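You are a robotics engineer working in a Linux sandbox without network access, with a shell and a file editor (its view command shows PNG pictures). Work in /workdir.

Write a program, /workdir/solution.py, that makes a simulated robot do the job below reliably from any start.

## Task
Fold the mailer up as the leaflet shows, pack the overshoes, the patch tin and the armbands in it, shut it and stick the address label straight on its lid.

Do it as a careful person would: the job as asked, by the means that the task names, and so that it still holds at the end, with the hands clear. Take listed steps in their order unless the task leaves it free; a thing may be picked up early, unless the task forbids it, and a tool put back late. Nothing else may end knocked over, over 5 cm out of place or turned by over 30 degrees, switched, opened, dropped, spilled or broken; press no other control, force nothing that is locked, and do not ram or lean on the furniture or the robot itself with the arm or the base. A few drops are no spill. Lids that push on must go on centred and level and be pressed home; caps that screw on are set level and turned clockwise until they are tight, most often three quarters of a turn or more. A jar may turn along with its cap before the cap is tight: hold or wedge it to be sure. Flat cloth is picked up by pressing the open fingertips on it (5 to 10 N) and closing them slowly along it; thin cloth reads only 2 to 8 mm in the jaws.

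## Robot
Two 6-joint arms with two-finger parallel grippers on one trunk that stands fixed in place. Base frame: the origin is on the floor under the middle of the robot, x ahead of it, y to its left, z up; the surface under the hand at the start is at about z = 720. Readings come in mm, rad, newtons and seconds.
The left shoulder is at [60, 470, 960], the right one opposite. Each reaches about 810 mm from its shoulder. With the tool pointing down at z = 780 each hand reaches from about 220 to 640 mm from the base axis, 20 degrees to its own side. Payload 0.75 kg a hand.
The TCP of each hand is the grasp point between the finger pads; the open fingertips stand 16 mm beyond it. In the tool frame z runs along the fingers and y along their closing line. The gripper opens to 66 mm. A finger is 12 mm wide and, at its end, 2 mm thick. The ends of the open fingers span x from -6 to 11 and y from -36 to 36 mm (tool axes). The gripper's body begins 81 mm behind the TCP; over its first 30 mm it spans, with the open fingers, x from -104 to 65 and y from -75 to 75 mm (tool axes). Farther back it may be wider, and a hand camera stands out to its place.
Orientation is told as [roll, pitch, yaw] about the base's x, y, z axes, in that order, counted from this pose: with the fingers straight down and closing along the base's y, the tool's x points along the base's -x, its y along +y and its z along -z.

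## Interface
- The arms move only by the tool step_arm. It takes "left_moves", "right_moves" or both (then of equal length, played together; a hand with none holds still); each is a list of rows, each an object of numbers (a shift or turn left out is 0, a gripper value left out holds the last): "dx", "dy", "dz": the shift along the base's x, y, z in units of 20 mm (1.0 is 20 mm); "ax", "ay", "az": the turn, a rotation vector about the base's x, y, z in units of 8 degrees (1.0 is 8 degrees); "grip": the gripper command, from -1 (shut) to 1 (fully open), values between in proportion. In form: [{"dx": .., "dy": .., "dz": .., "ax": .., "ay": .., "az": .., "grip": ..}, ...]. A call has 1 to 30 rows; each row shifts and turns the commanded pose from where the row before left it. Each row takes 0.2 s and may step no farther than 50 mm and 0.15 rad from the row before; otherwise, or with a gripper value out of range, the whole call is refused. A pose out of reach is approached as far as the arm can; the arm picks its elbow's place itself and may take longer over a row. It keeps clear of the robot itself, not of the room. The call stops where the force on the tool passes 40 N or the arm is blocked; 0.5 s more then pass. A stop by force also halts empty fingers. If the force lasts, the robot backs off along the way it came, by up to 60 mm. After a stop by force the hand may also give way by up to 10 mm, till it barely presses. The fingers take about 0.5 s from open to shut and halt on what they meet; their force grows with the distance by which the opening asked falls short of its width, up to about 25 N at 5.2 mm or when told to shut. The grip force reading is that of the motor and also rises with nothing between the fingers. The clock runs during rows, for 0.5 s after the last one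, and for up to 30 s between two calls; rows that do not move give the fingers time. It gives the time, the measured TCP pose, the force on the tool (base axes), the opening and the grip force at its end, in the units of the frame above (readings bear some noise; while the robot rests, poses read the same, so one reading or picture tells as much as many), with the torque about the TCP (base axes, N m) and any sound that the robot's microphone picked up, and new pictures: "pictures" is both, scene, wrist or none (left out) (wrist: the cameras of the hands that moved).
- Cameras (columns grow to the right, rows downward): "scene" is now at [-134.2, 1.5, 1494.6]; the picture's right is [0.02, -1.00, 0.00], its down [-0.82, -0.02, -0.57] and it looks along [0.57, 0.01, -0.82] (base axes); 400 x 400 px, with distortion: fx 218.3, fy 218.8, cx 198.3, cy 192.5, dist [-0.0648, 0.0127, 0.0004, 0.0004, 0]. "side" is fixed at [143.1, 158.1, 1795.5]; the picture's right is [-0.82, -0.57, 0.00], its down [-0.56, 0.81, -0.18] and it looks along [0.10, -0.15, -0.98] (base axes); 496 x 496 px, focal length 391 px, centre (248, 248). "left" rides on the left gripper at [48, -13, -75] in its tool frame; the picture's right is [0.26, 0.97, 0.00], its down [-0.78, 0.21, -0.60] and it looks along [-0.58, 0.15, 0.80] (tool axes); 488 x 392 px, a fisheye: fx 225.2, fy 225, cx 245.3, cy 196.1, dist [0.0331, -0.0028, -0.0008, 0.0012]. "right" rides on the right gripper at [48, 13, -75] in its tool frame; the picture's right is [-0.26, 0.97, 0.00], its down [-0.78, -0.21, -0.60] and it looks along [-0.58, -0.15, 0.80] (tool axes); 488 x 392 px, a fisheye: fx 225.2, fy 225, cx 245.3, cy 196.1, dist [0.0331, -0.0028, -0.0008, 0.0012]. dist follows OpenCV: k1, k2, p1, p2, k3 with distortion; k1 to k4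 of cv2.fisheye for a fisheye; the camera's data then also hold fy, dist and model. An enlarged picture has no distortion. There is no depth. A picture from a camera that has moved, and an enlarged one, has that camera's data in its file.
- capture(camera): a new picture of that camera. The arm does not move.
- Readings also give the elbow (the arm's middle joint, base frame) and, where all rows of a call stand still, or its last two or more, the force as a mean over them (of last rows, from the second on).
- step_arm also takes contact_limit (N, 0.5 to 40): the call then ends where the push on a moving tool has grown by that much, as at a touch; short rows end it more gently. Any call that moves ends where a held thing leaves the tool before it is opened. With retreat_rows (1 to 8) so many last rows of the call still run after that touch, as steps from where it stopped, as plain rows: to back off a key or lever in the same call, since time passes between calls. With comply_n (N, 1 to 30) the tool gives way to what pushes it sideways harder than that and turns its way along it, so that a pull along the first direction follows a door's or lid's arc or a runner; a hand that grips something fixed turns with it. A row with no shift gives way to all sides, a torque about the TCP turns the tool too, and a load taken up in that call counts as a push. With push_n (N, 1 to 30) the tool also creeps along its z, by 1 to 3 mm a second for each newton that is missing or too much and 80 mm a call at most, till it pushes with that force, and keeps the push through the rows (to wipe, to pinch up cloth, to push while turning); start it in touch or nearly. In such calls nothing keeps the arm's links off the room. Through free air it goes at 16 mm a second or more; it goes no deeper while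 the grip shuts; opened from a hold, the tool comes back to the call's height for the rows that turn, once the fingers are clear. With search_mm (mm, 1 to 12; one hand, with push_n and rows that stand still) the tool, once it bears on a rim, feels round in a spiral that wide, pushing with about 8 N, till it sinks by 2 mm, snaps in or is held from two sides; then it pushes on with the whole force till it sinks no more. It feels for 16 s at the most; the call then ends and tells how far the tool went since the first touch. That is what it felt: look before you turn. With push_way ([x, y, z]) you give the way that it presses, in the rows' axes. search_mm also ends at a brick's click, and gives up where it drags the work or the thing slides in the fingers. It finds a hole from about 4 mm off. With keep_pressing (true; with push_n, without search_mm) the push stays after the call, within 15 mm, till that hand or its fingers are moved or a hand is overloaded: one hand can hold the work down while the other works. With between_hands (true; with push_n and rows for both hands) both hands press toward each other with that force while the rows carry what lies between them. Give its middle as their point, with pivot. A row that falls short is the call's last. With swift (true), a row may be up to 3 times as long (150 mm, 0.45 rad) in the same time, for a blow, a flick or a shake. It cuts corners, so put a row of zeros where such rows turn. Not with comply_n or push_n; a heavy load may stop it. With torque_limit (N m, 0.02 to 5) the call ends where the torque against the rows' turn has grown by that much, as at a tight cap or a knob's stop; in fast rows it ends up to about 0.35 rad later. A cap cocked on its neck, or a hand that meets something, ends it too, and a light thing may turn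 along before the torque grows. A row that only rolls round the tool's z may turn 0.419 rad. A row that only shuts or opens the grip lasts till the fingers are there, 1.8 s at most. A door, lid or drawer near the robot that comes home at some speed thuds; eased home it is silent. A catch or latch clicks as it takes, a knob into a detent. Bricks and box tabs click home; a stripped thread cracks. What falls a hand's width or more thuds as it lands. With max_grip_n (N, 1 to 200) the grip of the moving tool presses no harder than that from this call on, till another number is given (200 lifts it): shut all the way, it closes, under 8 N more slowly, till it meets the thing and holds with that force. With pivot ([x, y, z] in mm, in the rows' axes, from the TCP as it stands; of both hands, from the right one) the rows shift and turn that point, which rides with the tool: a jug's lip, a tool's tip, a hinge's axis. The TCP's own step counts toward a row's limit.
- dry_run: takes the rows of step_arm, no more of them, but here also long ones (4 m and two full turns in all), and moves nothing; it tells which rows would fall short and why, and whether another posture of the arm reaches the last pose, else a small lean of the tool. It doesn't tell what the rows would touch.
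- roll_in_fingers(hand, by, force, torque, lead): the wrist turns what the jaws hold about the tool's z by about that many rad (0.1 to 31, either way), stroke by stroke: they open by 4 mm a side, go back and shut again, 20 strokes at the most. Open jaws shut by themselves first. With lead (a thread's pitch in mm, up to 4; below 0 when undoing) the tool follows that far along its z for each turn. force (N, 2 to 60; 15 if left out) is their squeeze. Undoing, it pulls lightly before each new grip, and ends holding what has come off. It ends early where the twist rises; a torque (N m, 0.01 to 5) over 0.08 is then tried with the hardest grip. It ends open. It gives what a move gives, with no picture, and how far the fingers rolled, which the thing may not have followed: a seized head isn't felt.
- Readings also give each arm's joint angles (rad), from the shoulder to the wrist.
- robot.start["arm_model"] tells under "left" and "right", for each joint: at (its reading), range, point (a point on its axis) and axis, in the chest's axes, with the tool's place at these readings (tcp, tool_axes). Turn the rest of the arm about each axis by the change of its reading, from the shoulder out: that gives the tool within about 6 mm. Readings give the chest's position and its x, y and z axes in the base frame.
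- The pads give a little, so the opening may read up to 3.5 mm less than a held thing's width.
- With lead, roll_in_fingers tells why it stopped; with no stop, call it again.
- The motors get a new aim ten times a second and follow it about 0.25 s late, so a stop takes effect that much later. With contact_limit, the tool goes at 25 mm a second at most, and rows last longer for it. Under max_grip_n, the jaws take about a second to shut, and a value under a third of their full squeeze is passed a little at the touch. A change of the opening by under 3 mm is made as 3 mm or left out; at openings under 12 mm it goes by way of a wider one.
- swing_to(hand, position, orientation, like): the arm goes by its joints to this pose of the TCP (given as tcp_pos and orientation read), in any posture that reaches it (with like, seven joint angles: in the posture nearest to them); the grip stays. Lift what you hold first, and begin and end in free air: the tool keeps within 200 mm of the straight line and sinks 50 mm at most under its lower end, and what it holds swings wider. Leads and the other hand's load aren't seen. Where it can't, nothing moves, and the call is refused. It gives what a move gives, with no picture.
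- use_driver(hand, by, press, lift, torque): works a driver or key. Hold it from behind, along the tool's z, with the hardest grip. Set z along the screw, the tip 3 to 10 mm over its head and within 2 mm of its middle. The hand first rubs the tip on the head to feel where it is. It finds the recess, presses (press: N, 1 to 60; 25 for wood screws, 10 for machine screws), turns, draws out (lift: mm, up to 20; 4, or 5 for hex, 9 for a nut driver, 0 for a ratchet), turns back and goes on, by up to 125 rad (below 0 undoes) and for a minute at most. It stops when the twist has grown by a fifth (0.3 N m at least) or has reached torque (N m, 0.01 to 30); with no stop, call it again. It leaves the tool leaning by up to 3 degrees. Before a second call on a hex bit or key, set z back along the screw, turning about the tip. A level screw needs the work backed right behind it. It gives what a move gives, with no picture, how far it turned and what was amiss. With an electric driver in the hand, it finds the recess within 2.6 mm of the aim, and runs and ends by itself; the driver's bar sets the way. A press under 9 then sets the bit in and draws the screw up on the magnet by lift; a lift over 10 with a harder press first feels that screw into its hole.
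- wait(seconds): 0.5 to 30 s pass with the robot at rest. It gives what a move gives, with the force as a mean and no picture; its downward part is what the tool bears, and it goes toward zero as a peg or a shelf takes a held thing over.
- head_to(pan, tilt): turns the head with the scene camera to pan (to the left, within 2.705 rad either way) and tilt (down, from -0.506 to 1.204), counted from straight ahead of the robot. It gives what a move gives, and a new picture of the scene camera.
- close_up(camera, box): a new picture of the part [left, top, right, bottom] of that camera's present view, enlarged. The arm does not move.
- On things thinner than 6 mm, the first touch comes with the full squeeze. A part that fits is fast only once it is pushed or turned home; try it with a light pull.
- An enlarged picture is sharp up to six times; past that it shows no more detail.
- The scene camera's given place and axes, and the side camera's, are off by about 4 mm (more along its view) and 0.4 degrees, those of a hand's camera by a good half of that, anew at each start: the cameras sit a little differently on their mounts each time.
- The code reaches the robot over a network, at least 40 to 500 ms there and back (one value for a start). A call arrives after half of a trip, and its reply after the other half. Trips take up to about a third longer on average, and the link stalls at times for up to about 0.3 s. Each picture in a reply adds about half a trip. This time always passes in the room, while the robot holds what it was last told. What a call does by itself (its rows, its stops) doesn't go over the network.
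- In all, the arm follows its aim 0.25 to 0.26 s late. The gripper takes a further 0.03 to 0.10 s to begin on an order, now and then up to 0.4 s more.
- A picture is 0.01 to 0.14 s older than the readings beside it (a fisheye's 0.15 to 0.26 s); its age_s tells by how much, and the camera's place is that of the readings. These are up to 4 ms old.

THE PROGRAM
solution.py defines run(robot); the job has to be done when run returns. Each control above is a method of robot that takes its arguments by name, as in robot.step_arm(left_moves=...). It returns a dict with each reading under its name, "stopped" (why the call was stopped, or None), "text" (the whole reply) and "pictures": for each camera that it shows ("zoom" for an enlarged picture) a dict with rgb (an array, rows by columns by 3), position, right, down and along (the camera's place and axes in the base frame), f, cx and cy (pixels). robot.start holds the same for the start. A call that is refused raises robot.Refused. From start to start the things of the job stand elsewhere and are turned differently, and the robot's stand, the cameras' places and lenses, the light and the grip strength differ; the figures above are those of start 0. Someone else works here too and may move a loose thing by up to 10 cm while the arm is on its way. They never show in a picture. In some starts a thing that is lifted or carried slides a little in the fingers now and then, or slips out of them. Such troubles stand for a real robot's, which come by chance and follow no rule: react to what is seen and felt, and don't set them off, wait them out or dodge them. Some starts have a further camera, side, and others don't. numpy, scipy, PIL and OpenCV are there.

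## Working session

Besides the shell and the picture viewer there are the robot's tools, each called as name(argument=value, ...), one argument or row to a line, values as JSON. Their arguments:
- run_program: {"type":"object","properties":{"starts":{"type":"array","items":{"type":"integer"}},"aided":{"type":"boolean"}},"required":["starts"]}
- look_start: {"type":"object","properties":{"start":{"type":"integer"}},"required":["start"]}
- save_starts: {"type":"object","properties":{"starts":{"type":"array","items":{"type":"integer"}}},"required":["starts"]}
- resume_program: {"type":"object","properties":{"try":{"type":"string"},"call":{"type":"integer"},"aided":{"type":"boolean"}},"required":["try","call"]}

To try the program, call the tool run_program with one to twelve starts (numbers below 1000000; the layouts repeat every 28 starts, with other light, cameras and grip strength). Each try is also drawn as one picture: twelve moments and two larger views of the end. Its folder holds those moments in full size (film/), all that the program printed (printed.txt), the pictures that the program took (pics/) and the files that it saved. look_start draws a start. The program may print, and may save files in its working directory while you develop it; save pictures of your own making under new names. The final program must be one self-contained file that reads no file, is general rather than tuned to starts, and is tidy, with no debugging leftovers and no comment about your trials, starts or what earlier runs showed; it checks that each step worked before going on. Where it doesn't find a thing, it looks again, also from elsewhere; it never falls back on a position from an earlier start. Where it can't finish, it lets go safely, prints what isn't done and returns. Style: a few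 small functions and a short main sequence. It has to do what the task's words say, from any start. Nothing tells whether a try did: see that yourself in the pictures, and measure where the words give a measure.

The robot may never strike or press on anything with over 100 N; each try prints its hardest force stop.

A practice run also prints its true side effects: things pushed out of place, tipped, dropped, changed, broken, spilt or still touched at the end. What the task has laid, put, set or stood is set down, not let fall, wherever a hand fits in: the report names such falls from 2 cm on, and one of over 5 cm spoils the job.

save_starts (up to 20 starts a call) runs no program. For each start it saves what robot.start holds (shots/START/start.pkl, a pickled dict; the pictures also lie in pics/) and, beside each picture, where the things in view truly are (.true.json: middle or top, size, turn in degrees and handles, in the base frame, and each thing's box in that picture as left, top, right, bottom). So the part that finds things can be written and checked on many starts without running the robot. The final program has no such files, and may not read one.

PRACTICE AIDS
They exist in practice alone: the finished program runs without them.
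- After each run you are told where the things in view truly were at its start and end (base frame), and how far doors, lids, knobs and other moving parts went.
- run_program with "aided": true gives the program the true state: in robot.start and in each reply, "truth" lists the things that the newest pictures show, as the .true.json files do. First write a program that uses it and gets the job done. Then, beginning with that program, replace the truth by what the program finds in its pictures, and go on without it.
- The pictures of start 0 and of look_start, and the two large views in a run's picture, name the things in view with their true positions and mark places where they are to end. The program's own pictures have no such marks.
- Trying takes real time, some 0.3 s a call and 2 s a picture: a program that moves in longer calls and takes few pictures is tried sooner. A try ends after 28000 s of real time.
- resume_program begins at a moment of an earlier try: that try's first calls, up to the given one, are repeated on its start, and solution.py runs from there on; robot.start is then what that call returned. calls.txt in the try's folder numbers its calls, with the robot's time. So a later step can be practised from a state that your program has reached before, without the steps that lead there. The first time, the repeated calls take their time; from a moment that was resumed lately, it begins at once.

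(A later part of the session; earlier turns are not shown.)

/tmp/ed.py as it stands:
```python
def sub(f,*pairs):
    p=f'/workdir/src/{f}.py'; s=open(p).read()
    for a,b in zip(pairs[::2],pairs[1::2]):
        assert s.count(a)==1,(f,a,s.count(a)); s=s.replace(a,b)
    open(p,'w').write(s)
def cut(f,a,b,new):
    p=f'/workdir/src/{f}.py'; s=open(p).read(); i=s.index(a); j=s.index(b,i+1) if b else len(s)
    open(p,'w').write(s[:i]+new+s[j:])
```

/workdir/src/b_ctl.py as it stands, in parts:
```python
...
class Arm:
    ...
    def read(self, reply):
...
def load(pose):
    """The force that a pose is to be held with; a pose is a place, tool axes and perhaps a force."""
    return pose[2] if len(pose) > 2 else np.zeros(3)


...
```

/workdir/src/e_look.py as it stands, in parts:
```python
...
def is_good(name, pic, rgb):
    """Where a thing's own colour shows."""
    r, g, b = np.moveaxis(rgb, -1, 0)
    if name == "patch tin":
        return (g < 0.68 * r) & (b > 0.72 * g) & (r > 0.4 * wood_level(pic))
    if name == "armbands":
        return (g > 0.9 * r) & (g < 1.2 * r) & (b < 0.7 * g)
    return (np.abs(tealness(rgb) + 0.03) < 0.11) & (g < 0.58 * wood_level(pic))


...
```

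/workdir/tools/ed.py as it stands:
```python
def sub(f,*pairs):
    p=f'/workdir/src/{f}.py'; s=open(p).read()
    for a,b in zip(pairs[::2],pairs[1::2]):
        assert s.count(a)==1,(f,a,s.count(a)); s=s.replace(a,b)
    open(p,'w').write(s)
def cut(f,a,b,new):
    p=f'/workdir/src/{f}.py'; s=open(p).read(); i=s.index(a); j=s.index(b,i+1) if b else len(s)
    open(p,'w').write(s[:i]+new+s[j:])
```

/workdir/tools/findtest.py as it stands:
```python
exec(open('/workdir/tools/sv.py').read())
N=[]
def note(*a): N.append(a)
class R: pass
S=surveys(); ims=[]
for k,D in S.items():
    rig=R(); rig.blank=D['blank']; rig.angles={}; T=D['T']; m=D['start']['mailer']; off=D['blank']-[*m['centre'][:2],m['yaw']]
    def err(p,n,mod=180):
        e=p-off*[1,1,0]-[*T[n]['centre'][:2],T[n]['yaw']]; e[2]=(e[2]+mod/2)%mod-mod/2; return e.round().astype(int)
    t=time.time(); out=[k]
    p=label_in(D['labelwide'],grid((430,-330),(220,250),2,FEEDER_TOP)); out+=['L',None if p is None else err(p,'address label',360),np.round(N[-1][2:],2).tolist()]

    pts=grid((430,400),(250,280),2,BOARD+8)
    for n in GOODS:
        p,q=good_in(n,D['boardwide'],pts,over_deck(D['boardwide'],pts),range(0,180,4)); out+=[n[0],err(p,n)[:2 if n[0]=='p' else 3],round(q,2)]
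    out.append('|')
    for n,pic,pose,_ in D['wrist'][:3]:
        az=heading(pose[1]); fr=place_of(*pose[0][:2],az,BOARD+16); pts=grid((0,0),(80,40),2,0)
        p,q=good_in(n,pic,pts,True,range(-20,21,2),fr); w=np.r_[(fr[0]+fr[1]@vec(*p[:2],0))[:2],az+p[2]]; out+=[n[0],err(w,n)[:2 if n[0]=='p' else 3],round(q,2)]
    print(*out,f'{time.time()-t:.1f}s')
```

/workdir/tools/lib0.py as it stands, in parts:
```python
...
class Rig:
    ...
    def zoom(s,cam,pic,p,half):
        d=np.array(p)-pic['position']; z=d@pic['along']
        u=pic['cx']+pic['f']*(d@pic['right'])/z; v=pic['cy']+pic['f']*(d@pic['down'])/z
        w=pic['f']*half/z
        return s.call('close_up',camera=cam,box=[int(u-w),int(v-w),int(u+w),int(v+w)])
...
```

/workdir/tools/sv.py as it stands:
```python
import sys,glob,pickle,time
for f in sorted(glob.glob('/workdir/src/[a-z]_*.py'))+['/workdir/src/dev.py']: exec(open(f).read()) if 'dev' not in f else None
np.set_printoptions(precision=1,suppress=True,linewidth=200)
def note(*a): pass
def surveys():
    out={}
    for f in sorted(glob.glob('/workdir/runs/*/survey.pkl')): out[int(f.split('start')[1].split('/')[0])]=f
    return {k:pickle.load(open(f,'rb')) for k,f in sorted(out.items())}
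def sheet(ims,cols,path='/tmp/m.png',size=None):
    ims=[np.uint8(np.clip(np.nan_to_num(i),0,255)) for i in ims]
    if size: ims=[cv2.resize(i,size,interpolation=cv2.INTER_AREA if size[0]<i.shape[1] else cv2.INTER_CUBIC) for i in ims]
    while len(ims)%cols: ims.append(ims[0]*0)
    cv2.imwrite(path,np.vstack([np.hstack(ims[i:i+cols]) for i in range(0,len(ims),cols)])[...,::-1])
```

run_program(
  starts=[9,1,2,3],
  aided=true,
)

```text
start 9: the program ran to its end; ended at 1154 s after 606 calls; force stops 0; side effects: none; picture: runs/088_start9/film.png
truly, at the start (base frame, mm): mailer middle [333.0, 29.0, 721.0], turned -91.0 degrees; overshoes middle [394.0, 490.0, 737.0], turned 93.0 degrees; mailer inside top [337.0, 29.0, 723.0], turned -91.0 degrees; patch tin middle [415.0, 392.0, 737.0], turned 9.0 degrees; armbands middle [418.0, 314.0, 737.0], turned 14.0 degrees; address label middle [368.0, -263.0, 795.0], turned -118.0 degrees; mailer front wall middle [247.0, 30.0, 721.0], turned to 0.0 degrees (shut 90.0, open 0.0); mailer right front ear middle [247.0, -83.0, 721.0], turned to -0.0 degrees (shut 90.0, open 0.0); small order board middle [408.0, 406.0, 724.0], turned 9.0 degrees; mailer right outer wall middle [331.0, -96.0, 721.0], turned to -0.0 degrees (shut 90.0, open 0.0); mailer back wall middle [418.0, 29.0, 721.0], turned to -0.0 degrees (shut 90.0, open 0.0); mailer left front ear middle [250.0, 144.0, 721.0], turned to -0.0 degrees (shut 90.0, open 0.0); mailer left outer wall middle [334.0, 154.0, 721.0], turned to -0.0 degrees (shut 90.0, open 0.0); mailer right wall top middle [331.0, -130.0, 721.0], turned to 0.0 degrees (shut 90.0, open 0.0); mailer right back ear middle [416.0, -85.0, 721.0], turned to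 0.0 degrees (shut 90.0, open 0.0); mailer left wall top middle [334.0, 189.0, 721.0], turned to 0.0 degrees (shut 90.0, open 0.0)
truly, at the end (base frame, mm): mailer middle [386.0, 5.0, 721.0], turned -88.0 degrees; overshoes middle [391.0, -21.0, 731.0], turned 1.0 degrees; mailer inside top [390.0, 6.0, 723.0], turned -88.0 degrees; patch tin middle [393.0, -22.0, 748.0], turned -48.0 degrees; armbands middle [389.0, 38.0, 731.0], turned 2.0 degrees; address label middle [390.0, -16.0, 794.0], turned -90.0 degrees; label feeder middle [406.0, -283.0, 757.0], turned -119.0 degrees; mailer right wall top middle [390.0, -85.0, 785.0], turned to 81.3 degrees (shut 90.0, open 0.0); mailer left wall top middle [383.0, 96.0, 785.0], turned to 82.8 degrees (shut 90.0, open 0.0); mailer right lid wing middle [387.0, -77.0, 770.0], turned to 88.8 degrees (shut 90.0, open 0.0); mailer left lid wing middle [381.0, 88.0, 770.0], turned to 89.1 degrees (shut 90.0, open 0.0); mailer left outer wall middle [383.0, 99.0, 753.0], turned to 89.6 degrees (shut 90.0, open 0.0); mailer right outer wall middle [390.0, -88.0, 753.0], turned to 89.6 degrees (shut 90.0, open 0.0); mailer left front ear middle [353.0, 94.0, 752.0], turned to 89.5 degrees (shut 90.0, open 0.0); mailer right front ear middle [359.0, -86.0, 752.0], turned to 89.5 degrees (shut 90.0, open 0.0); mailer right inner wall middle [390.0, -81.0, 755.0], turned to 98.0 degrees (shut 90.0, open 0.0)
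truly, parts that move: mailer front wall turns from 90 (shut) to 0 (open) degrees: 0 at the start, 0 to 89.9 on the way, 89.4 at the end; mailer right front ear turns from 90 (shut) to 0 (open) degrees: -0 at the start, -3.3 to 160 on the way, 89.5 at the end; mailer right outer wall turns from 90 (shut) to 0 (open) degrees: -0 at the start, -0 to 90.5 on the way, 89.6 at the end; mailer back wall turns from 90 (shut) to 0 (open) degrees: -0 at the start, -0 to 144.1 on the way, 90.9 at the end; mailer left front ear turns from 90 (shut) to 0 (open) degrees: -0 at the start, -0 to 157.1 on the way, 89.5 at the end; mailer left outer wall turns from 90 (shut) to 0 (open) degrees: -0 at the start, -0 to 95 on the way, 89.6 at the end; mailer right wall top turns from 90 (shut) to 0 (open) degrees: 0 at the start, 0 to 99.4 on the way, 81.3 at the end; mailer right back ear turns from 90 (shut) to 0 (open) degrees: 0 at the start, -6.7 to 146 on the way, 89.5 at the end
DONE

start 1: the program ran to its end; ended at 811 s after 456 calls; force stops 0; side effects: none; picture: runs/088_start1/film.png
truly, at the start (base frame, mm): mailer middle [307.0, 70.0, 721.0], turned -112.0 degrees; overshoes middle [426.0, 524.0, 737.0], turned 160.0 degrees; mailer inside top [311.0, 68.0, 723.0], turned -112.0 degrees; patch tin middle [525.0, 505.0, 737.0], turned 76.0 degrees; armbands middle [598.0, 477.0, 737.0], turned 81.0 degrees; address label middle [452.0, -229.0, 795.0], turned -79.0 degrees; mailer front wall middle [228.0, 102.0, 721.0], turned to 0.0 degrees (shut 90.0, open 0.0); mailer right outer wall middle [260.0, -46.0, 721.0], turned to -0.0 degrees (shut 90.0, open 0.0); mailer back wall middle [386.0, 37.0, 721.0], turned to -0.0 degrees (shut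 90.0, open 0.0); mailer right front ear middle [186.0, -4.0, 721.0], turned to -0.0 degrees (shut 90.0, open 0.0); mailer right back ear middle [342.0, -67.0, 721.0], turned to 0.0 degrees (shut 90.0, open 0.0); mailer right wall top middle [247.0, -78.0, 721.0], turned to 0.0 degrees (shut 90.0, open 0.0); mailer left outer wall middle [354.0, 185.0, 721.0], turned to -0.0 degrees (shut 90.0, open 0.0); mailer right inner wall middle [234.0, -110.0, 721.0], turned to 0.0 degrees (shut 90.0, open 0.0); mailer left front ear middle [272.0, 207.0, 721.0], turned to -0.0 degrees (shut 90.0, open 0.0); small order board middle [509.0, 504.0, 724.0], turned 76.0 degrees
truly, at the end (base frame, mm): mailer middle [400.0, 21.0, 721.0], turned -89.0 degrees; overshoes middle [403.0, -3.0, 731.0], turned -1.0 degrees; mailer inside top [404.0, 21.0, 723.0], turned -89.0 degrees; patch tin middle [399.0, -8.0, 748.0], turned 47.0 degrees; armbands middle [598.0, 477.0, 737.0], turned 81.0 degrees; address label middle [452.0, -229.0, 795.0], turned -79.0 degrees; small order board middle [509.0, 504.0, 724.0], turned 76.0 degrees; mailer left lid wing middle [453.0, 127.0, 837.0], turned to 2.5 degrees (shut 90.0, open 0.0); mailer left back ear middle [429.0, 111.0, 752.0], turned to 89.5 degrees (shut 90.0, open 0.0); mailer left outer wall middle [399.0, 114.0, 753.0], turned to 89.6 degrees (shut 90.0, open 0.0); mailer left wall top middle [399.0, 111.0, 785.0], turned to 83.0 degrees (shut 90.0, open 0.0); mailer left inner wall middle [399.0, 107.0, 754.0], turned to 96.3 degrees (shut 90.0, open 0.0); mailer left front ear middle [369.0, 110.0, 752.0], turned to 89.5 degrees (shut 90.0, open 0.0); mailer leaflet middle [732.0, 51.0, 853.0], turned -99.0 degrees
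truly, parts that move: mailer front wall turns from 90 (shut) to 0 (open) degrees: 0 at the start, 0 to 90 on the way, 89.8 at the end; mailer right outer wall turns from 90 (shut) to 0 (open) degrees: -0 at the start, -0 to 90.5 on the way, 89.6 at the end; mailer back wall turns from 90 (shut) to 0 (open) degrees: -0 at the start, -0 to 145 on the way, 89.2 at the end; mailer right front ear turns from 90 (shut) to 0 (open) degrees: -0 at the start, -0 to 159 on the way, 89.5 at the end; mailer right back ear turns from 90 (shut) to 0 (open) degrees: 0 at the start, -7.4 to 150.8 on the way, 89.5 at the end; mailer right wall top turns from 90 (shut) to 0 (open) degrees: 0 at the start, 0 to 99.5 on the way, 81.1 at the end; mailer left outer wall turns from 90 (shut) to 0 (open) degrees: -0 at the start, -0 to 91 on the way, 89.6 at the end; mailer right inner wall turns from 90 (shut) to 0 (open) degrees: 0 at the start, -0.1 to 110.4 on the way, 98.2 at the end
run:1884>pack:1530>pick:1490 Trouble('the armbands is not where it was')

start 2: the program ran to its end; ended at 930 s after 462 calls; force stops 0; side effects: none; picture: runs/088_start2/film.png
truly, at the start (base frame, mm): mailer middle [314.0, -65.0, 721.0], turned -97.0 degrees; overshoes middle [429.0, 435.0, 737.0], turned 122.0 degrees; mailer inside top [318.0, -65.0, 723.0], turned -97.0 degrees; patch tin middle [494.0, 359.0, 737.0], turned 38.0 degrees; armbands middle [534.0, 291.0, 737.0], turned 43.0 degrees; address label middle [397.0, -398.0, 795.0], turned -89.0 degrees; small order board middle [481.0, 368.0, 724.0], turned 38.0 degrees; mailer front wall middle [229.0, -54.0, 721.0], turned to 0.0 degrees (shut 90.0, open 0.0); mailer left front ear middle [244.0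, 58.0, 721.0], turned to -0.0 degrees (shut 90.0, open 0.0); mailer left outer wall middle [329.0, 60.0, 721.0], turned to -0.0 degrees (shut 90.0, open 0.0); mailer back wall middle [399.0, -75.0, 721.0], turned to -0.0 degrees (shut 90.0, open 0.0); mailer right front ear middle [217.0, -167.0, 721.0], turned to -0.0 degrees (shut 90.0, open 0.0); mailer left wall top middle [333.0, 94.0, 721.0], turned to 0.0 degrees (shut 90.0, open 0.0); mailer right outer wall middle [299.0, -189.0, 721.0], turned to -0.0 degrees (shut 90.0, open 0.0); mailer left back ear middle [411.0, 38.0, 721.0], turned to 0.0 degrees (shut 90.0, open 0.0); mailer right back ear middle [384.0, -188.0, 721.0], turned to 0.0 degrees (shut 90.0, open 0.0)
truly, at the end (base frame, mm): mailer middle [398.0, 10.0, 721.0], turned -90.0 degrees; overshoes middle [404.0, -17.0, 731.0], turned -1.0 degrees; mailer inside top [402.0, 10.0, 723.0], turned -90.0 degrees; patch tin middle [401.0, -17.0, 748.0], turned 8.0 degrees; armbands middle [534.0, 291.0, 737.0], turned 43.0 degrees; address label middle [397.0, -398.0, 795.0], turned -89.0 degrees; small order board middle [481.0, 368.0, 724.0], turned 38.0 degrees; mailer left lid wing middle [453.0, 115.0, 837.0], turned to 2.3 degrees (shut 90.0, open 0.0); mailer left back ear middle [429.0, 100.0, 752.0], turned to 89.5 degrees (shut 90.0, open 0.0); mailer left wall top middle [399.0, 101.0, 785.0], turned to 80.3 degrees (shut 90.0, open 0.0); mailer left outer wall middle [399.0, 104.0, 753.0], turned to 89.6 degrees (shut 90.0, open 0.0); mailer left inner wall middle [399.0, 97.0, 755.0], turned to 99.0 degrees (shut 90.0, open 0.0); mailer left front ear middle [369.0, 101.0, 752.0], turned to 89.5 degrees (shut 90.0, open 0.0); mailer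 back wall middle [453.0, 10.0, 753.0], turned to 89.4 degrees (shut 90.0, open 0.0); mailer lid middle [453.0, 10.0, 837.0], turned to 0.2 degrees (shut 90.0, open 0.0); mailer tuck flap middle [454.0, 10.0, 917.0], turned to 0.1 degrees (shut 90.0, open 0.0)
truly, parts that move: mailer front wall turns from 90 (shut) to 0 (open) degrees: 0 at the start, 0 to 90 on the way, 89.8 at the end; mailer left front ear turns from 90 (shut) to 0 (open) degrees: -0 at the start, -0 to 162.2 on the way, 89.5 at the end; mailer left outer wall turns from 90 (shut) to 0 (open) degrees: -0 at the start, -0.6 to 94.3 on the way, 89.6 at the end; mailer back wall turns from 90 (shut) to 0 (open) degrees: -0 at the start, -0 to 145.3 on the way, 89.4 at the end; mailer right front ear turns from 90 (shut) to 0 (open) degrees: -0 at the start, -0 to 161.6 on the way, 89.5 at the end; mailer left wall top turns from 90 (shut) to 0 (open) degrees: 0 at the start, 0 to 92.4 on the way, 80.3 at the end; mailer right outer wall turns from 90 (shut) to 0 (open) degrees: -0 at the start, -0 to 90.5 on the way, 89.6 at the end; mailer left back ear turns from 90 (shut) to 0 (open) degrees: 0 at the start, -20.8 to 152.7 on the way, 89.5 at the end
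run:1884>pack:1530>pick:1490 Trouble('the armbands is not where it was')

start 3: the program ran to its end; ended at 842 s after 452 calls; force stops 0; side effects: order bands is still touched; picture: runs/088_start3/film.png
truly, at the start (base frame, mm): mailer middle [294.0, -15.0, 721.0], turned -81.0 degrees; overshoes middle [373.0, 239.0, 737.0], turned -134.0 degrees; mailer inside top [298.0, -15.0, 723.0], turned -81.0 degrees; patch tin middle [430.0, 321.0, 737.0], turned 142.0 degrees; armbands middle [486.0, 377.0, 737.0], turned 147.0 degrees; address label middle [346.0, -404.0, 795.0], turned -125.0 degrees; small order board middle [425.0, 306.0, 724.0], turned 142.0 degrees; mailer left lid wing middle [444.0, 116.0, 721.0], turned to 0.0 degrees (shut 90.0, open 0.0); mailer back wall middle [379.0, -1.0, 721.0], turned to -0.0 degrees (shut 90.0, open 0.0); mailer left back ear middle [358.0, 111.0, 721.0], turned to 0.0 degrees (shut 90.0, open 0.0); mailer right back ear middle [396.0, -114.0, 721.0], turned to 0.0 degrees (shut 90.0, open 0.0); mailer right outer wall middle [315.0, -139.0, 721.0], turned to -0.0 degrees (shut 90.0, open 0.0); mailer lid middle [461.0, 12.0, 721.0], turned to -0.0 degrees (shut 90.0, open 0.0); mailer left inner wall middle [262.0, 176.0, 721.0], turned to 0.0 degrees (shut 90.0, open 0.0); mailer right wall top middle [320.0, -173.0, 721.0], turned to 0.0 degrees (shut 90.0, open 0.0); mailer right lid wing middle [479.0, -91.0, 721.0], turned to 0.0 degrees (shut 90.0, open 0.0)
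truly, at the end (base frame, mm): mailer middle [394.0, 11.0, 721.0], turned -91.0 degrees; overshoes middle [399.0, -14.0, 731.0], turned 177.0 degrees; mailer inside top [398.0, 11.0, 723.0], turned -91.0 degrees; patch tin middle [393.0, -15.0, 748.0], turned 112.0 degrees; armbands middle [509.0, 360.0, 737.0], turned 144.0 degrees; address label middle [346.0, -404.0, 795.0], turned -125.0 degrees; small order board middle [425.0, 306.0, 724.0], turned 142.0 degrees; mailer left lid wing middle [450.0, 116.0, 837.0], turned to 2.5 degrees (shut 90.0, open 0.0); label feeder middle [381.0, -428.0, 757.0], turned -125.0 degrees; mailer left back ear middle [426.0, 101.0, 752.0], turned to 89.5 degrees (shut 90.0, open 0.0); mailer left outer wall middle [396.0, 105.0, 753.0], turned to 89.6 degrees (shut 90.0, open 0.0); mailer left wall top middle [395.0, 102.0, 785.0], turned to 81.6 degrees (shut 90.0, open 0.0); mailer left inner wall middle [395.0, 98.0, 755.0], turned to 97.7 degrees (shut 90.0, open 0.0); mailer left front ear middle [365.0, 102.0, 752.0], turned to 89.5 degrees (shut 90.0, open 0.0); mailer back wall middle [448.0, 10.0, 753.0], turned to 89.2 degrees (shut 90.0, open 0.0); mailer lid middle [449.0, 10.0, 837.0], turned to -0.0 degrees (shut 90.0, open 0.0)
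truly, parts that move: mailer left lid wing turns from 90 (shut) to 0 (open) degrees: 0 at the start, -19 to 43 on the way, 2.5 at the end; mailer back wall turns from 90 (shut) to 0 (open) degrees: -0 at the start, -0 to 144.9 on the way, 89.2 at the end; mailer left back ear turns from 90 (shut) to 0 (open) degrees: 0 at the start, -19.9 to 147.2 on the way, 89.5 at the end; mailer right back ear turns from 90 (shut) to 0 (open) degrees: 0 at the start, -7.9 to 153.7 on the way, 89.5 at the end; mailer right outer wall turns from 90 (shut) to 0 (open) degrees: -0 at the start, -0 to 90.5 on the way, 89.6 at the end; mailer lid turns from 90 (shut) to 0 (open) degrees: -0 at the start, -0.5 to 12.7 on the way, -0 at the end; mailer left inner wall turns from 90 (shut) to 0 (open) degrees: 0 at the start, 0 to 100.3 on the way, 97.7 at the end; mailer right wall top turns from 90 (shut) to 0 (open) degrees: 0 at the start, -0.1 to 99.3 on the way, 80.3 at the end
run:1884>pack:1530>pick:1498 Trouble('the armbands is not held well')
```

```bash
cd /workdir
sed -i 's/(g > 0.9 \* r) & (g < 1.2 \* r) & (b < 0.7 \* g)/(g - b > 2.5 * np.abs(r - g)) \& (b < 0.72 * g)/' src/e_look.py; python3 tools/findtest.py | sed 's/L .* p \[.* a \(.*\) | o.* a/\1 | a/' | paste - -; sed -i 's|^cd /workdir; d=runs/$(ls runs.tail -1)|cd /workdir; d=$(ls -d runs/${2:-$(ls runs\|tail -1)})|' tools/last.sh; head -1 tools/last.sh; sh tools/last.sh 'leant|CLEAR|calib|^ \[' 088_start9 | cut -c1-170
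```

```text
1 [-1  1 27] 0.53 | a [-4  2  0] 0.66 0.3s	2 [ 5  2 -3] 0.64 | a [-1  1  0] 0.79 0.3s
3 [-13   7  85] 0.57 | a [0 0 1] 0.8 0.3s	4 [ 2  1 -2] 0.64 | a [-1 -1  0] 0.77 0.3s
6 [ 3  0 -3] 0.65 | a [-2 -1  0] 0.8 0.3s	7 [-1 -5 -9] 0.56 | a [0 1 2] 0.79 0.3s
8 [ 6  3 -2] 0.62 | a [ 2  0 -2] 0.78 0.3s	10 [ 1 -2 13] 0.63 | a [-1  0 -2] 0.79 0.3s
11 [-11  -1   3] 0.6 | a [-5  3  3] 0.72 0.3s	12 [ 4 -3 -9] 0.56 | a [ 4 -3  0] 0.64 0.3s
13 [-1 -2  3] 0.65 | a [-1  0  0] 0.8 0.3s	15 [ 1 -3  2] 0.57 | a [ 1 -2  0] 0.65 0.3s
20 [-9 -5  3] 0.6 | a [-4  2  3] 0.78 0.3s	27 [ -2  -3 -10] 0.6 | a [-2  1  0] 0.79 0.3s
cd /workdir; d=$(ls -d runs/${2:-$(ls runs|tail -1)}); echo $d; python3 - "$d" "${1:-zzzz}" <<'PY'
runs/088_start9
[3] search [335. 30. -90.] 0.8449938
[52] label [368. -260. -120.] 0.82295275 1.0
[54] {'leaflet': (np.float64(670.0), np.float64(-15.0), np.float64(0.0), 100, 420), 'board': (np.float64(402.0), np.float64(408.0), np.float64(9.0), 150, 270), 'label': (
[54] CHECKPOINT cal | @333,29,721,-91
[57] SEE approach [329. 32. -90.] moved [-0. -0. -0.] err [0. 0. 0.] doubt 39
[57] route [292. 12. -96.] [12, 12, 22, 34, 32, 30, 28, 27] | @299,9,722,-95
[63] SEE lay_straight [296. 11. -95.] moved [4. -1. 1.] err [1. -0. -0.] doubt 36
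[63] CHECKPOINT straight | 
[68] SEE approach [296. 11. -94.] moved [-0. -0. 0.] err [1. -0. -0.] doubt 40 | 
[71] SEE raise_back_wall [296. 11. -95.] moved [-0. -0. -0.] err [0. -1. -0.] doubt 46
[73] push [133.8 181.2 0.6] 1.2 52.3
[75] pried [111.4 173.5 36.4] [-2.9 3.1 -7.2] 59.7 |  | 
[78] SEE pry [296. 10. -95.] moved [0. -0. -0.] err [1. -0. -0.] doubt 43 left wing:-1/0.0
[80] push [133.6 182.3 2. ] 1.8 52.3
[82] pried [118.2 181.3 39. ] [-2.7 9.1 -2.5] 60.3 | Lliwi=46 | Lliwi=19
[85] SEE pry [296. 10. -95.] moved [0. -0. -0.] err [1. -0. -0.] doubt 47 left wing:18/18.9 | @295,4,722,-96
[94] SEE approach [292. 7. -96.] moved [-5. -4. -1.] err [0. 0. -0.] doubt 65 | 
[97] SEE raise_back_wall [292. 7. -96.] moved [-0. 0. -0.] err [0. 0. -0.] doubt 75
[101] up [107.4 82. 115.4] [11.9 -5.1 -12. ] 2.0 | Lliwi=-19 bawa=78 li=3 | bawa=51 @301,0,724,-95 tilt 2
[106] SEE raise_back_wall [301. 2. -94.] moved [9. -5. 1.] err [3. -1. -0.] doubt 51 back:51/50.7
[107] carried [104.6 124.5 102. ] [-18.8 4.6 5.1] 1.7 | bawa=49 @390,25,726,-90 tilt 3
[109] 70 [106. 94.8 114.3] [16.5 -2.8 -6.8] 1.7 | bawa=61 li=5 @384,26,725,-89 tilt 2
[111] 85 [108.5 65.8 114.4] [13.9 -4.6 -0.9] 1.7 | Lliwi=-1 bawa=73 li=10 @378,27,721,-88
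[113] 100 [108. 33.6 117.1] [10.6 -2.7 1.5] 1.7 | bawa=89
[115] 115 [108.1 -0.3 110. ] [8.4 -4.9 0.5] 1.7 | Lliwi=-4 bawa=108 li=7 @378,27,724,-88 tilt 1
[117] 130 [109.4 -25.6 96.6] [3.8 -2.1 7.5] 1.7 | Lliwi=-6 bawa=124 @375,32,721,-90
[119] 140 [110.2 -40.4 82.2] [3.3 -1. 8.8] 1.7 | Lbaea=-2 Lliwi=-10 bawa=136 li=4
[122] (array([-0.9, 4.2, -0.1]), np.float64(5.92693076738135)) [110.8 -52.4 66.8] [4.3 -2.5 8.9] 2.3 | Lbaea=-16 bawa=144 li=9
[125] (array([0.1, 3. , -0.5]), np.float64(5.584027605454582)) [109.6 -51.4 66.4] [-4.1 3.6 12.5] 2.3 | Lbaea=-18 Lliwi=-12 @377,32,721,-91
[128] (array([0.6, 2.6, -0.2]), np.float64(5.4658189714697984)) [109.1 -50.9 66.7] [-5.3 3. 12.2] 2.0 | 
[131] (array([1. , 2.5, 0.2]), np.float64(5.578025840123985)) [109. -50.5 67.1] [-4.7 3.9 10.1] 2.0 | 
[134] (array([1.2, 2.3, 0.1]), np.float64(5.678565928320699)) [108.8 -50.3 67. ] [-4.6 2.8 9.7] 2.0 | 
[136] back [108.8 52.9 123.9] [-12.2 2.4 3.7] 1.7 | Lbaea=-7 Lliwi=2 bawa=86 li=2 @384,29,728,-92 tilt 3 | @383,30,721,-91
[142] SEE crease_back_wall [381. 32. -91.] moved [-4. 0. -1.] err [1. -0. -1.] doubt 60 back:84/ left wing:1/2.4
[142] CHECKPOINT back | 
[147] SEE approach [381. 32. -91.] moved [0. -0. -0.] err [1. -0. -1.] doubt 38 back:85/ | bawa=83
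[150] SEE lift_front_wall [381. 32. -91.] moved [0. -0. 0.] err [1. 0. -1.] doubt 33 back:84/83.4
[152] push [138. -78.6 -0.1] 1.5 48.30000000000001
[154] pried [118.9 -80.6 37.8] [-0.1 4.4 -7.7] 60.0 | Lfrea=54 | Lfrea=24
[157] SEE pry [381. 31. -91.] moved [-0. -0. -0.] err [1. -0. -1.] doubt 42 left front ear:19/23.5 back:84/83.4 | Lfrea=30 Rbaea=-7 @381,21,722,-91
[164] SEE approach [379. 23. -91.] moved [-2. -8. 0.] err [1. -0. -1.] doubt 74 back:83/82.4 | 
[167] SEE lift_front_wall [379. 23. -91.] moved [-0. -0. 0.] err [1. -1. -1.] doubt 53 back:83/82.4
[169] pinched [96.8 -99.7 11.4] [2.6 -0.6 7.3] 2.0 | Lfrea=53
[172] lifted [98.6 -83.6 40.2] [-11.4 3.2 0.2] 3.5 | Lfrea=56 Rouwa=2 frwa=28 @383,22,725,-92 tilt 2 | Lfrea=30 frwa=13 @380,23,721,-90
[177] SEE lift_front_wall [377. 25. -90.] moved [-1. 2. 1.] err [1. -0. -1.] doubt 66 front:13/13.2 left front ear:29/30.2 back:83/82.3
[183] up [40.1 -52.4 42.4] [-16.1 9.6 5.5] 41.2 | Rfrea=-3 frwa=83 @386,20,721,-93 | Rfrea=-1 frwa=46 @379,18,721,-91
[188] SEE raise_front_wall [376. 20. -91.] moved [-1. -5. -0.] err [1. -0. -0.] doubt 28 front:47/45.7 back:82/81.5
[188] CHECKPOINT front | 
[191] SEE approach [376. 20. -91.] moved [-0. -0. 0.] err [1. -0. -0.] doubt 50 back:82/81.5 front:47/45.7 | 
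[194] SEE fold_back_ear [376. 20. -91.] moved [0. -0. -0.] err [1. -0. -0.] doubt 49 back:82/81.5 front:47/45.7
[199] back ear [64.5 45.1 30.1] [-7.9 -5.6 6.8] 0.0 | Rbaea=146 bawa=67 | Rbaea=85
[202] SEE fold_ear [376. 20. -91.] moved [0. -0. -0.] err [1. -0. -0.] doubt 59 right back ear:85/85.0 back:67/67.0 front:47/45.6 | 
[211] SEE approach [376. 20. -91.] moved [-0. -0. -0.] err [1. -1. -0.] doubt 49 back:67/67.0 front:47/45.6 | 
[214] SEE fold_back_ear [377. 21. -91.] moved [1. 1. -0.] err [0. -0. -0.] doubt 33 back:67/67.2 front:47/45.6
[219] back ear [51.2 48.2 38.7] [-1.8 0.5 5.6] 0.0 | Lbaea=154 | Lbaea=90 @381,19,721,-91
[222] SEE fold_ear [378. 22. -91.] moved [1. 0. -0.] err [0. 0. -1.] doubt 33 left back ear:90/89.7 back:67/66.3 front:47/45.6
[228] CHECKPOINT ears | 
[231] SEE approach [378. 22. -91.] moved [0. 0. -0.] err [0. 0. -1.] doubt 25 back:66/66.3 front:47/45.6
[236] taken [36.4 -55.7 3.7] [-6.1 -3.6 11.4] 3.5 | bawa=70 frwa=84 @380,22,721,-93 | 
[238] SEE fold_sides [378. 25. -93.] moved [-0. 3. -1.] err [1. 0. -0.] doubt 42 back:71/70.2 front:84/83.9
[243] front ear [57.1 -28.1 28.6] [-3. 5.4 4.6] 0.0 | Lfrea=157 | Lfrea=92
[246] SEE fold_ear [378. 25. -93.] moved [0. 0. 0.] err [1. 0. -0.] doubt 43 left front ear:94/92.2 back:71/70.2 front:84/83.9
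[246] CHECKPOINT ear
[250] tipped [40.6 -38.6 52.4] [-16.2 -14.4 5.2] 3.5 | @389,22,746,-94 tilt 26
[253] under [206. -21.3 16.7] [-8. 8. 5.9] 60.6 | @391,21,746,-94 tilt 26
[255] bent [189.5 -8.9 27.1] [-1.1 3.7 -7.3] 60.6 | Linwa=9 Louwa=16 Lwato=10 @384,20,721,-93
[259] stood [76.7 -3.7 78.5] [-8.8 14.1 3.4] 61.2 | Lbaea=105 Lfrea=148 Louwa=95 Lwato=27
[266] upright [109.1 51.7 119. ] [16.3 -6.3 -4.2] 0.0 | Lbaea=90 Linwa=1 Lliwi=6 Louwa=52 Lwato=12 bawa=92 | Lfrea=92 bawa=86
[271] SEE roll_side [381. 22. -92.] moved [3. -3. 0.] err [1. -1. -0.] doubt 43 left outer:50/ left top:16/ back:87/85.5 front:83/83.2
[275] (75, 60) [79.6 -6.2 94. ] [-9.4 12.3 3. ] 65.8 | Lbaea=93 Linwa=7 Lliwi=3 Louwa=91 Lwato=22 @382,20,721,-93
[277] (90, 75) [48.2 -5.6 77.8] [-8.9 11.4 3.1] 65.8 | Lbaea=98 Lfrea=95 Linwa=10 Lwato=66
[279] (92, 100) [41.4 -6. 59.7] [-7.9 10.2 5. ] 65.8 | Lwato=87
[281] (92, 120) [42.8 -5.8 47.1] [-7.6 11.3 5.2] 66.1 | Lbaea=96 Linwa=26
[283] (92, 138) [50.1 -6.4 35.6] [-8.1 11.5 4.4] 46.1 | Lbaea=90 Lfrea=89 Linwa=40 Louwa=88 Lwato=91
[284] CHECKPOINT looseleft
[285] 38 [55.5 -5.2 17. ] [-8.9 14.2 6.9] 38.3 | Lfrea=94 Linwa=59 Louwa=90
[287] TEXT ['stopped in row 2 (left hand): the held thing left the tool; the commanded p']
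[288] 26 [68.9 -5.5 15. ] [-7.1 13.1 6.1] 25.2 | Lfrea=90 Linwa=72
[290] TEXT ['stopped in row 2 (left hand): the held thing left the tool; the commanded p']
[291] 17 [79. -6.1 14. ] [-2. 7.4 5.8] 15.9 | Linwa=99 Lwato=73
[293] TEXT ['heard: click, click', 'stopped in row 2 (left hand): the held thing left the tool; the commanded p']
[294] 9 [84.3 -8.1 9.4] [3.3 -1.7 2. ] 12.5 | Linwa=97 Lwato=82 bawa=88 frwa=87 @381,22,721,-92
[300] clicks 2 2 | 
[301] SEE roll_side [379. 24. -92.] moved [-1. 2. 0.] err [2. -1. -1.] doubt 32 back:89/88.0 front:86/87.0
[301] CHECKPOINT left | @391,51,721,-104
[304] SEE second_side [388. 53. -104.] moved [3. 1. 1.] err [1. -1. -1.] doubt 22 back:89/88.2 front:87/87.6 | @396,50,721,-104
[313] SEE approach [394. 52. -104.] moved [6. -1. 0.] err [1. -0. -0.] doubt 31 back:89/88.3 front:87/87.6
[318] taken [35.3 -51.4 3.5] [-4.7 1.4 12.2] 2.0 | frwa=89 @399,46,721,-104 | 
[320] SEE second_side [397. 49. -104.] moved [3. -3. 0.] err [2. 0. -0.] doubt 39 back:89/88.5 front:89/89.2
[325] front ear [56.6 -27.1 29.6] [-3.5 -5.5 3.7] 0.0 | Rfrea=160 | Rfrea=94
[328] SEE fold_ear [397. 49. -104.] moved [0. 0. -0.] err [2. -0. -0.] doubt 36 right front ear:93/93.9 back:89/88.6 front:89/89.8
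[328] CHECKPOINT ear2
[331] tipped [39.4 -41.8 52.2] [-15.4 11.7 3.5] 1.7 | @405,46,746,-104 tilt 27
[334] under [206.4 -22.8 15.8] [-7.4 -9. 6.8] 60.3 | 
[336] bent [188.6 -12.7 28.1] [-8.6 -10.1 7.2] 60.6 | Rinwa=9 Rouwa=15 Rwato=10 @402,50,722,-103
[340] stood [72.1 -7.6 81.2] [-10.5 -15.5 3.4] 60.6 | Rouwa=90 Rwato=41 | 
[345] SEE roll_side [400. 52. -103.] moved [2. 3. 1.] err [2. -0. -1.] doubt 26 right outer:48/ right top:24/ back:89/88.6 front:89/89.7
[349] (75, 60) [80.8 -6.2 93.5] [-10. -14.5 1.8] 65.8 | Rinwa=2 Rwato=25
[351] (90, 75) [50.2 -5.7 76.8] [-10.3 -16.5 3.1] 65.8 | Rbaea=90 Rinwa=10 Rwato=67
[353] (92, 100) [45.3 -5.6 56.5] [-10.7 -15.4 4.2] 66.1 | Rwato=94
[355] (92, 120) [46.6 -5.9 45. ] [-10.3 -15.7 4.7] 66.1 | Rinwa=18 Rwato=99
[357] (92, 138) [52.9 -7.7 33.2] [-11.5 -16. 5.4] 46.1 | Rinwa=36
[358] CHECKPOINT looseright
[359] 38 [56.8 -8.3 14.9] [-11.6 -16.6 4.9] 38.0 | Rfrea=92 Rinwa=52
[361] 26 [66. -7.8 13.8] [10.2 16.2 -0.3] 26.7 | Rfrea=90 Rinwa=63
[363] TEXT ['stopped in row 2 (right hand): the held thing left the tool; the commanded ']
[364] 17 [76.3 -9.8 10.7] [-11.1 -15.4 3. ] 17.4 | Rinwa=104 Rwato=71
[366] TEXT ['heard: click, click']
[366] 9 [82.9 -10. 8. ] [11.9 20.4 3.7] 9.0 | Rinwa=100 Rwato=80
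[372] clicks 4 4 | @400,51,722,-103
[373] SEE roll_side [398. 53. -103.] moved [-1. 1. 0.] err [2. -0. -0.] doubt 24 lid:-0/ flap:1/
[373] CHECKPOINT right | @401,10,721,-91
[383] SEE pack [400. 13. -91.] moved [10. -2. -1.] err [2. 0. -0.] doubt 17 lid:0/0.1 flap:-0/0.1
[385] found overshoes [388. 492. 96.] 0.78
[390] at hand overshoes [2. 0.1 -4. ] 0.7
[396] grasp 92.09812222584888 [-1. -0.6 -1.1] 47.0 | 
[399] SEE lay [400. 13. -90.] moved [-0. -0. 0.] err [2. 0. -0.] doubt 17 lid:0/0.1 flap:-0/0.1
[401] at hand overshoes [-2. 5.5 0. ] 0.44
[406] at hand overshoes [-2. 5.5 0. ] 0.55
[408] laid [-25.1 1.8 6.5] [-10.2 17.5 5.8] 47.0 | 
[416] found patch tin [412. 394. 0.] 0.69
[421] at hand patch tin [0. 2.1 0. ] 0.78
[424] grasp 60.0 [4.5 -0.5 -0. ] 46.1 | 
[427] SEE lay [400. 13. -91.] moved [0. 0. -0.] err [2. 0. -0.] doubt 18 lid:0/0.1 flap:-0/0.1
[429] at hand patch tin [-2. -0.1 0. ] 0.64
[434] at hand patch tin [-2. -0.1 0. ] 0.63
[436] laid [-27.2 1.2 23.8] [4.6 -7.6 7.2] 46.1 | 
[444] found armbands [414. 316. 12.] 0.69
[450] at hand armbands [2. -2. 2.] 0.79
[455] grasp 13.513831018795656 [1.8 -0.8 -1.3] 34.8 | 
[458] SEE lay [400. 13. -91.] moved [-0. 0. 0.] err [2. 0. -0.] doubt 17 lid:0/0.1 flap:-0/0.1
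[460] at hand armbands [0. 5.6 0. ] 0.49
[465] at hand armbands [0. -6.4 0. ] 0.5
[467] laid [32.8 1.6 5.3] [-8.2 12. 5.9] 34.8 |  | 
[474] SEE pack [400. 13. -91.] moved [0. -0. 0.] err [2. 0. -0.] doubt 19 lid:0/0.1 flap:-0/0.1
[474] CHECKPOINT packed | 
[477] SEE approach [399. 13. -91.] moved [-0. 0. -0.] err [2. 0. -0.] doubt 13 lid:0/0.1 flap:-1/0.1
[480] side taken [86.3 -17.5 49.3] [8.8 14.8 5.4] 8.4 | @402,13,721,-91 | 
[482] SEE close_mailer [400. 16. -91.] moved [0. 3. 0.] err [1. -0. -0.] doubt 11 lid:-0/0.1 flap:0/0.1
[486] flap taken [58.7 56.2 200.9] [-11.8 6.8 2.6] 1.7 | li=-1 @400,12,722,-91
[490] flap bent [57.1 31.3 143.6] [-8.1 0.7 6.6] 1.7 | Lliwi=-20 li=2 tufl=138 | bawa=90 tufl=81
[497] SEE crease_flap [397. 13. -91.] moved [-2. -2. -0.] err [2. -0. -0.] doubt 30 flap:81/81.2 lid:1/0.7
[502] wing [45.5 32.1 113.5] [-7.4 7.6 3.5] 0.0 | Lliwi=152 li=-3 | li=-1
[507] SEE fold_wing [397. 13. -90.] moved [-0. -0. 1.] err [2. -1. -1.] doubt 18 left wing:91/ lid:-1/-1.4 flap:80/81.2 | Lliwi=89
[514] SEE approach [397. 14. -90.] moved [-0. 1. 0.] err [2. -1. -0.] doubt 20 lid:-1/-1.4 flap:80/81.2
[517] side taken [86.9 -19.7 52.2] [5.9 -9.4 6.4] 8.4 | @400,9,722,-90 | 
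[519] SEE close_mailer [398. 11. -89.] moved [1. -2. 1.] err [2. -0. -1.] doubt 19 lid:-1/-1.2 flap:80/81.2
[524] wing [41.7 33.3 118.4] [-7.5 -7.4 4.7] 0.0 | Rliwi=152 li=-3 @400,11,722,-89 | li=-1
[529] SEE fold_wing [398. 14. -89.] moved [-0. 2. 0.] err [1. -1. -0.] doubt 15 right wing:90/ lid:-1/-1.4 flap:80/81.2 | Rliwi=89 @402,12,721,-89
[534] SEE close_mailer [400. 14. -89.] moved [2. 0. -0.] err [1. -0. -1.] doubt 23 lid:-1/ flap:80/
[534] CHECKPOINT wings | Rinwa=98
[537] SEE approach [400. 14. -89.] moved [0. -0. 0.] err [1. -0. -1.] doubt 32 lid:-1/-1.3 flap:80/81.2
[540] 10 [1.3 37.3 143.5] [-8.5 -10. 3. ] 38.0 | li=10 tufl=120
[542] 25 [1.9 20.5 120. ] [18.3 23.5 5.6] 38.6 | li=30 tufl=128
[544] 40 [2. 4.8 103.7] [14.5 20.3 2.1] 38.6 | li=50 tufl=126
[546] 52 [2.3 -3.7 90.9] [11.2 21.6 0.8] 38.6 | li=64 tufl=123
[548] 61 [5.2 -8.3 81.1] [9.5 18.6 -0.3] 38.9 | li=74 tufl=121 @401,9,721,-89
[550] 68 [3.9 -8.4 80.8] [5.4 10.8 2.5] 38.6 | 
[552] opened [0.5 -11.7 86.7] [-10.6 -19.5 2.7] 66.1 | li=69 tufl=104 @398,11,721,-88
[555] pressed [1. -17.3 62.5] [3.1 5. 12.3] 66.1 | li=91 tufl=88
[557] free [0.4 -18.9 138.2] [-1.3 -3.1 -7.6] 66.1 | @394,8,721,-88 | 
[561] SEE shut_lid [392. 10. -88.] moved [-8. -4. 1.] err [1. -0. -0.] doubt 38 lid:101/ flap:90/
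[561] CHECKPOINT shut
[563] label [368. -260. -120.] 0.8240285 1.0
[573] CHECKPOINT label
[579] over [([395.0, -14.0, 807.0], -91.0, 24, [792.0, 821.0])] 
[581] down [([394.0, -14.0, 789.0], -90.0, 5, [783.0, 795.0])] 
[588] free [([396.0, -13.0, 787.0], -90.0, 8, [783.0, 791.0])] 
[606] done [([390.0, -16.0, 794.0], -90.0, 9, [788.0, 801.0])] @386,5,721,-88
```

```bash
cd /workdir && python3 - <<'E'
import pickle,glob
exec(open('/workdir/tools/sv.py').read())
L=pickle.load(open('runs/088_start9/log.pkl','rb'))
last=None
for i,(n,k,r,t) in enumerate(L):
    if i<550: continue
    T={t['name']:t for t in r.get('truth',[])}
    row=[(T[n].get('now'),T[n]['centre'][2]) if n in T else None for n in ('mailer lid','mailer tuck flap','mailer left lid wing','mailer right lid wing')]
    if row!=last: print(i+1,n,round(r.get('time_s',0)),row)
    last=row
from PIL import Image
fs=sorted(glob.glob('runs/088_start9/pics/*zoom.png'))[-8:]; print(fs[0])
sheet([np.array(Image.open(f).convert('RGB')) for f in fs],4)
E
```

```text
551 close_up 0 [(74.7, 797.0), (121.0, 783.0), (89.0, 775.0), (88.7, 775.0)]
552 step_arm 1038 [(69.1, 802.0), (104.0, 792.0), (89.0, 780.0), (88.7, 780.0)]
554 step_arm 1040 [(91.3, 782.0), (88.4, 752.0), (89.1, 759.0), (89.1, 759.0)]
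555 wait 1051 [(91.3, 782.0), (88.3, 752.0), (89.1, 759.0), (89.1, 759.0)]
560 step_arm 1060 [None, None, None, (89.1, 759.0)]
562 step_arm 1065 [(91.3, 782.0), (88.3, 752.0), (89.1, 759.0), None]
565 step_arm 1070 [None, None, (89.1, 759.0), None]
566 step_arm 1072 [None, None, None, (89.1, 759.0)]
573 step_arm 1085 [None, None, (89.1, 759.0), (89.1, 759.0)]
574 step_arm 1090 [(91.3, 782.0), (88.3, 752.0), None, (89.1, 759.0)]
582 step_arm 1099 [(91.2, 782.0), (88.4, 752.0), None, (89.1, 759.0)]
585 step_arm 1104 [(91.5, 782.0), (88.1, 752.0), None, (89.1, 759.0)]
589 step_arm 1111 [(91.5, 782.0), (88.1, 752.0), (89.1, 759.0), (89.1, 759.0)]
592 step_arm 1119 [(91.5, 782.0), (88.2, 752.0), (89.1, 759.0), (89.1, 759.0)]
593 step_arm 1122 [(91.5, 782.0), (88.1, 752.0), (89.1, 759.0), (89.1, 759.0)]
595 step_arm 1128 [(91.4, 782.0), (88.3, 752.0), (89.1, 759.0), (89.1, 759.0)]
596 step_arm 1130 [(91.5, 782.0), (88.1, 752.0), None, (89.1, 759.0)]
597 step_arm 1133 [(91.5, 782.0), (88.1, 752.0), (89.1, 759.0), (89.1, 759.0)]
599 step_arm 1139 [(91.5, 782.0), (88.1, 752.0), None, (89.1, 759.0)]
600 step_arm 1142 [(91.5, 782.0), (88.2, 752.0), None, (89.1, 759.0)]
601 step_arm 1144 [(91.5, 782.0), (88.1, 752.0), None, (89.1, 759.0)]
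603 step_arm 1149 [(79.9, 793.0), (98.1, 773.0), None, (88.8, 770.0)]
605 step_arm 1153 [None, None, (89.1, 770.0), (88.8, 770.0)]
runs/088_start9/pics/611_zoom.png
```

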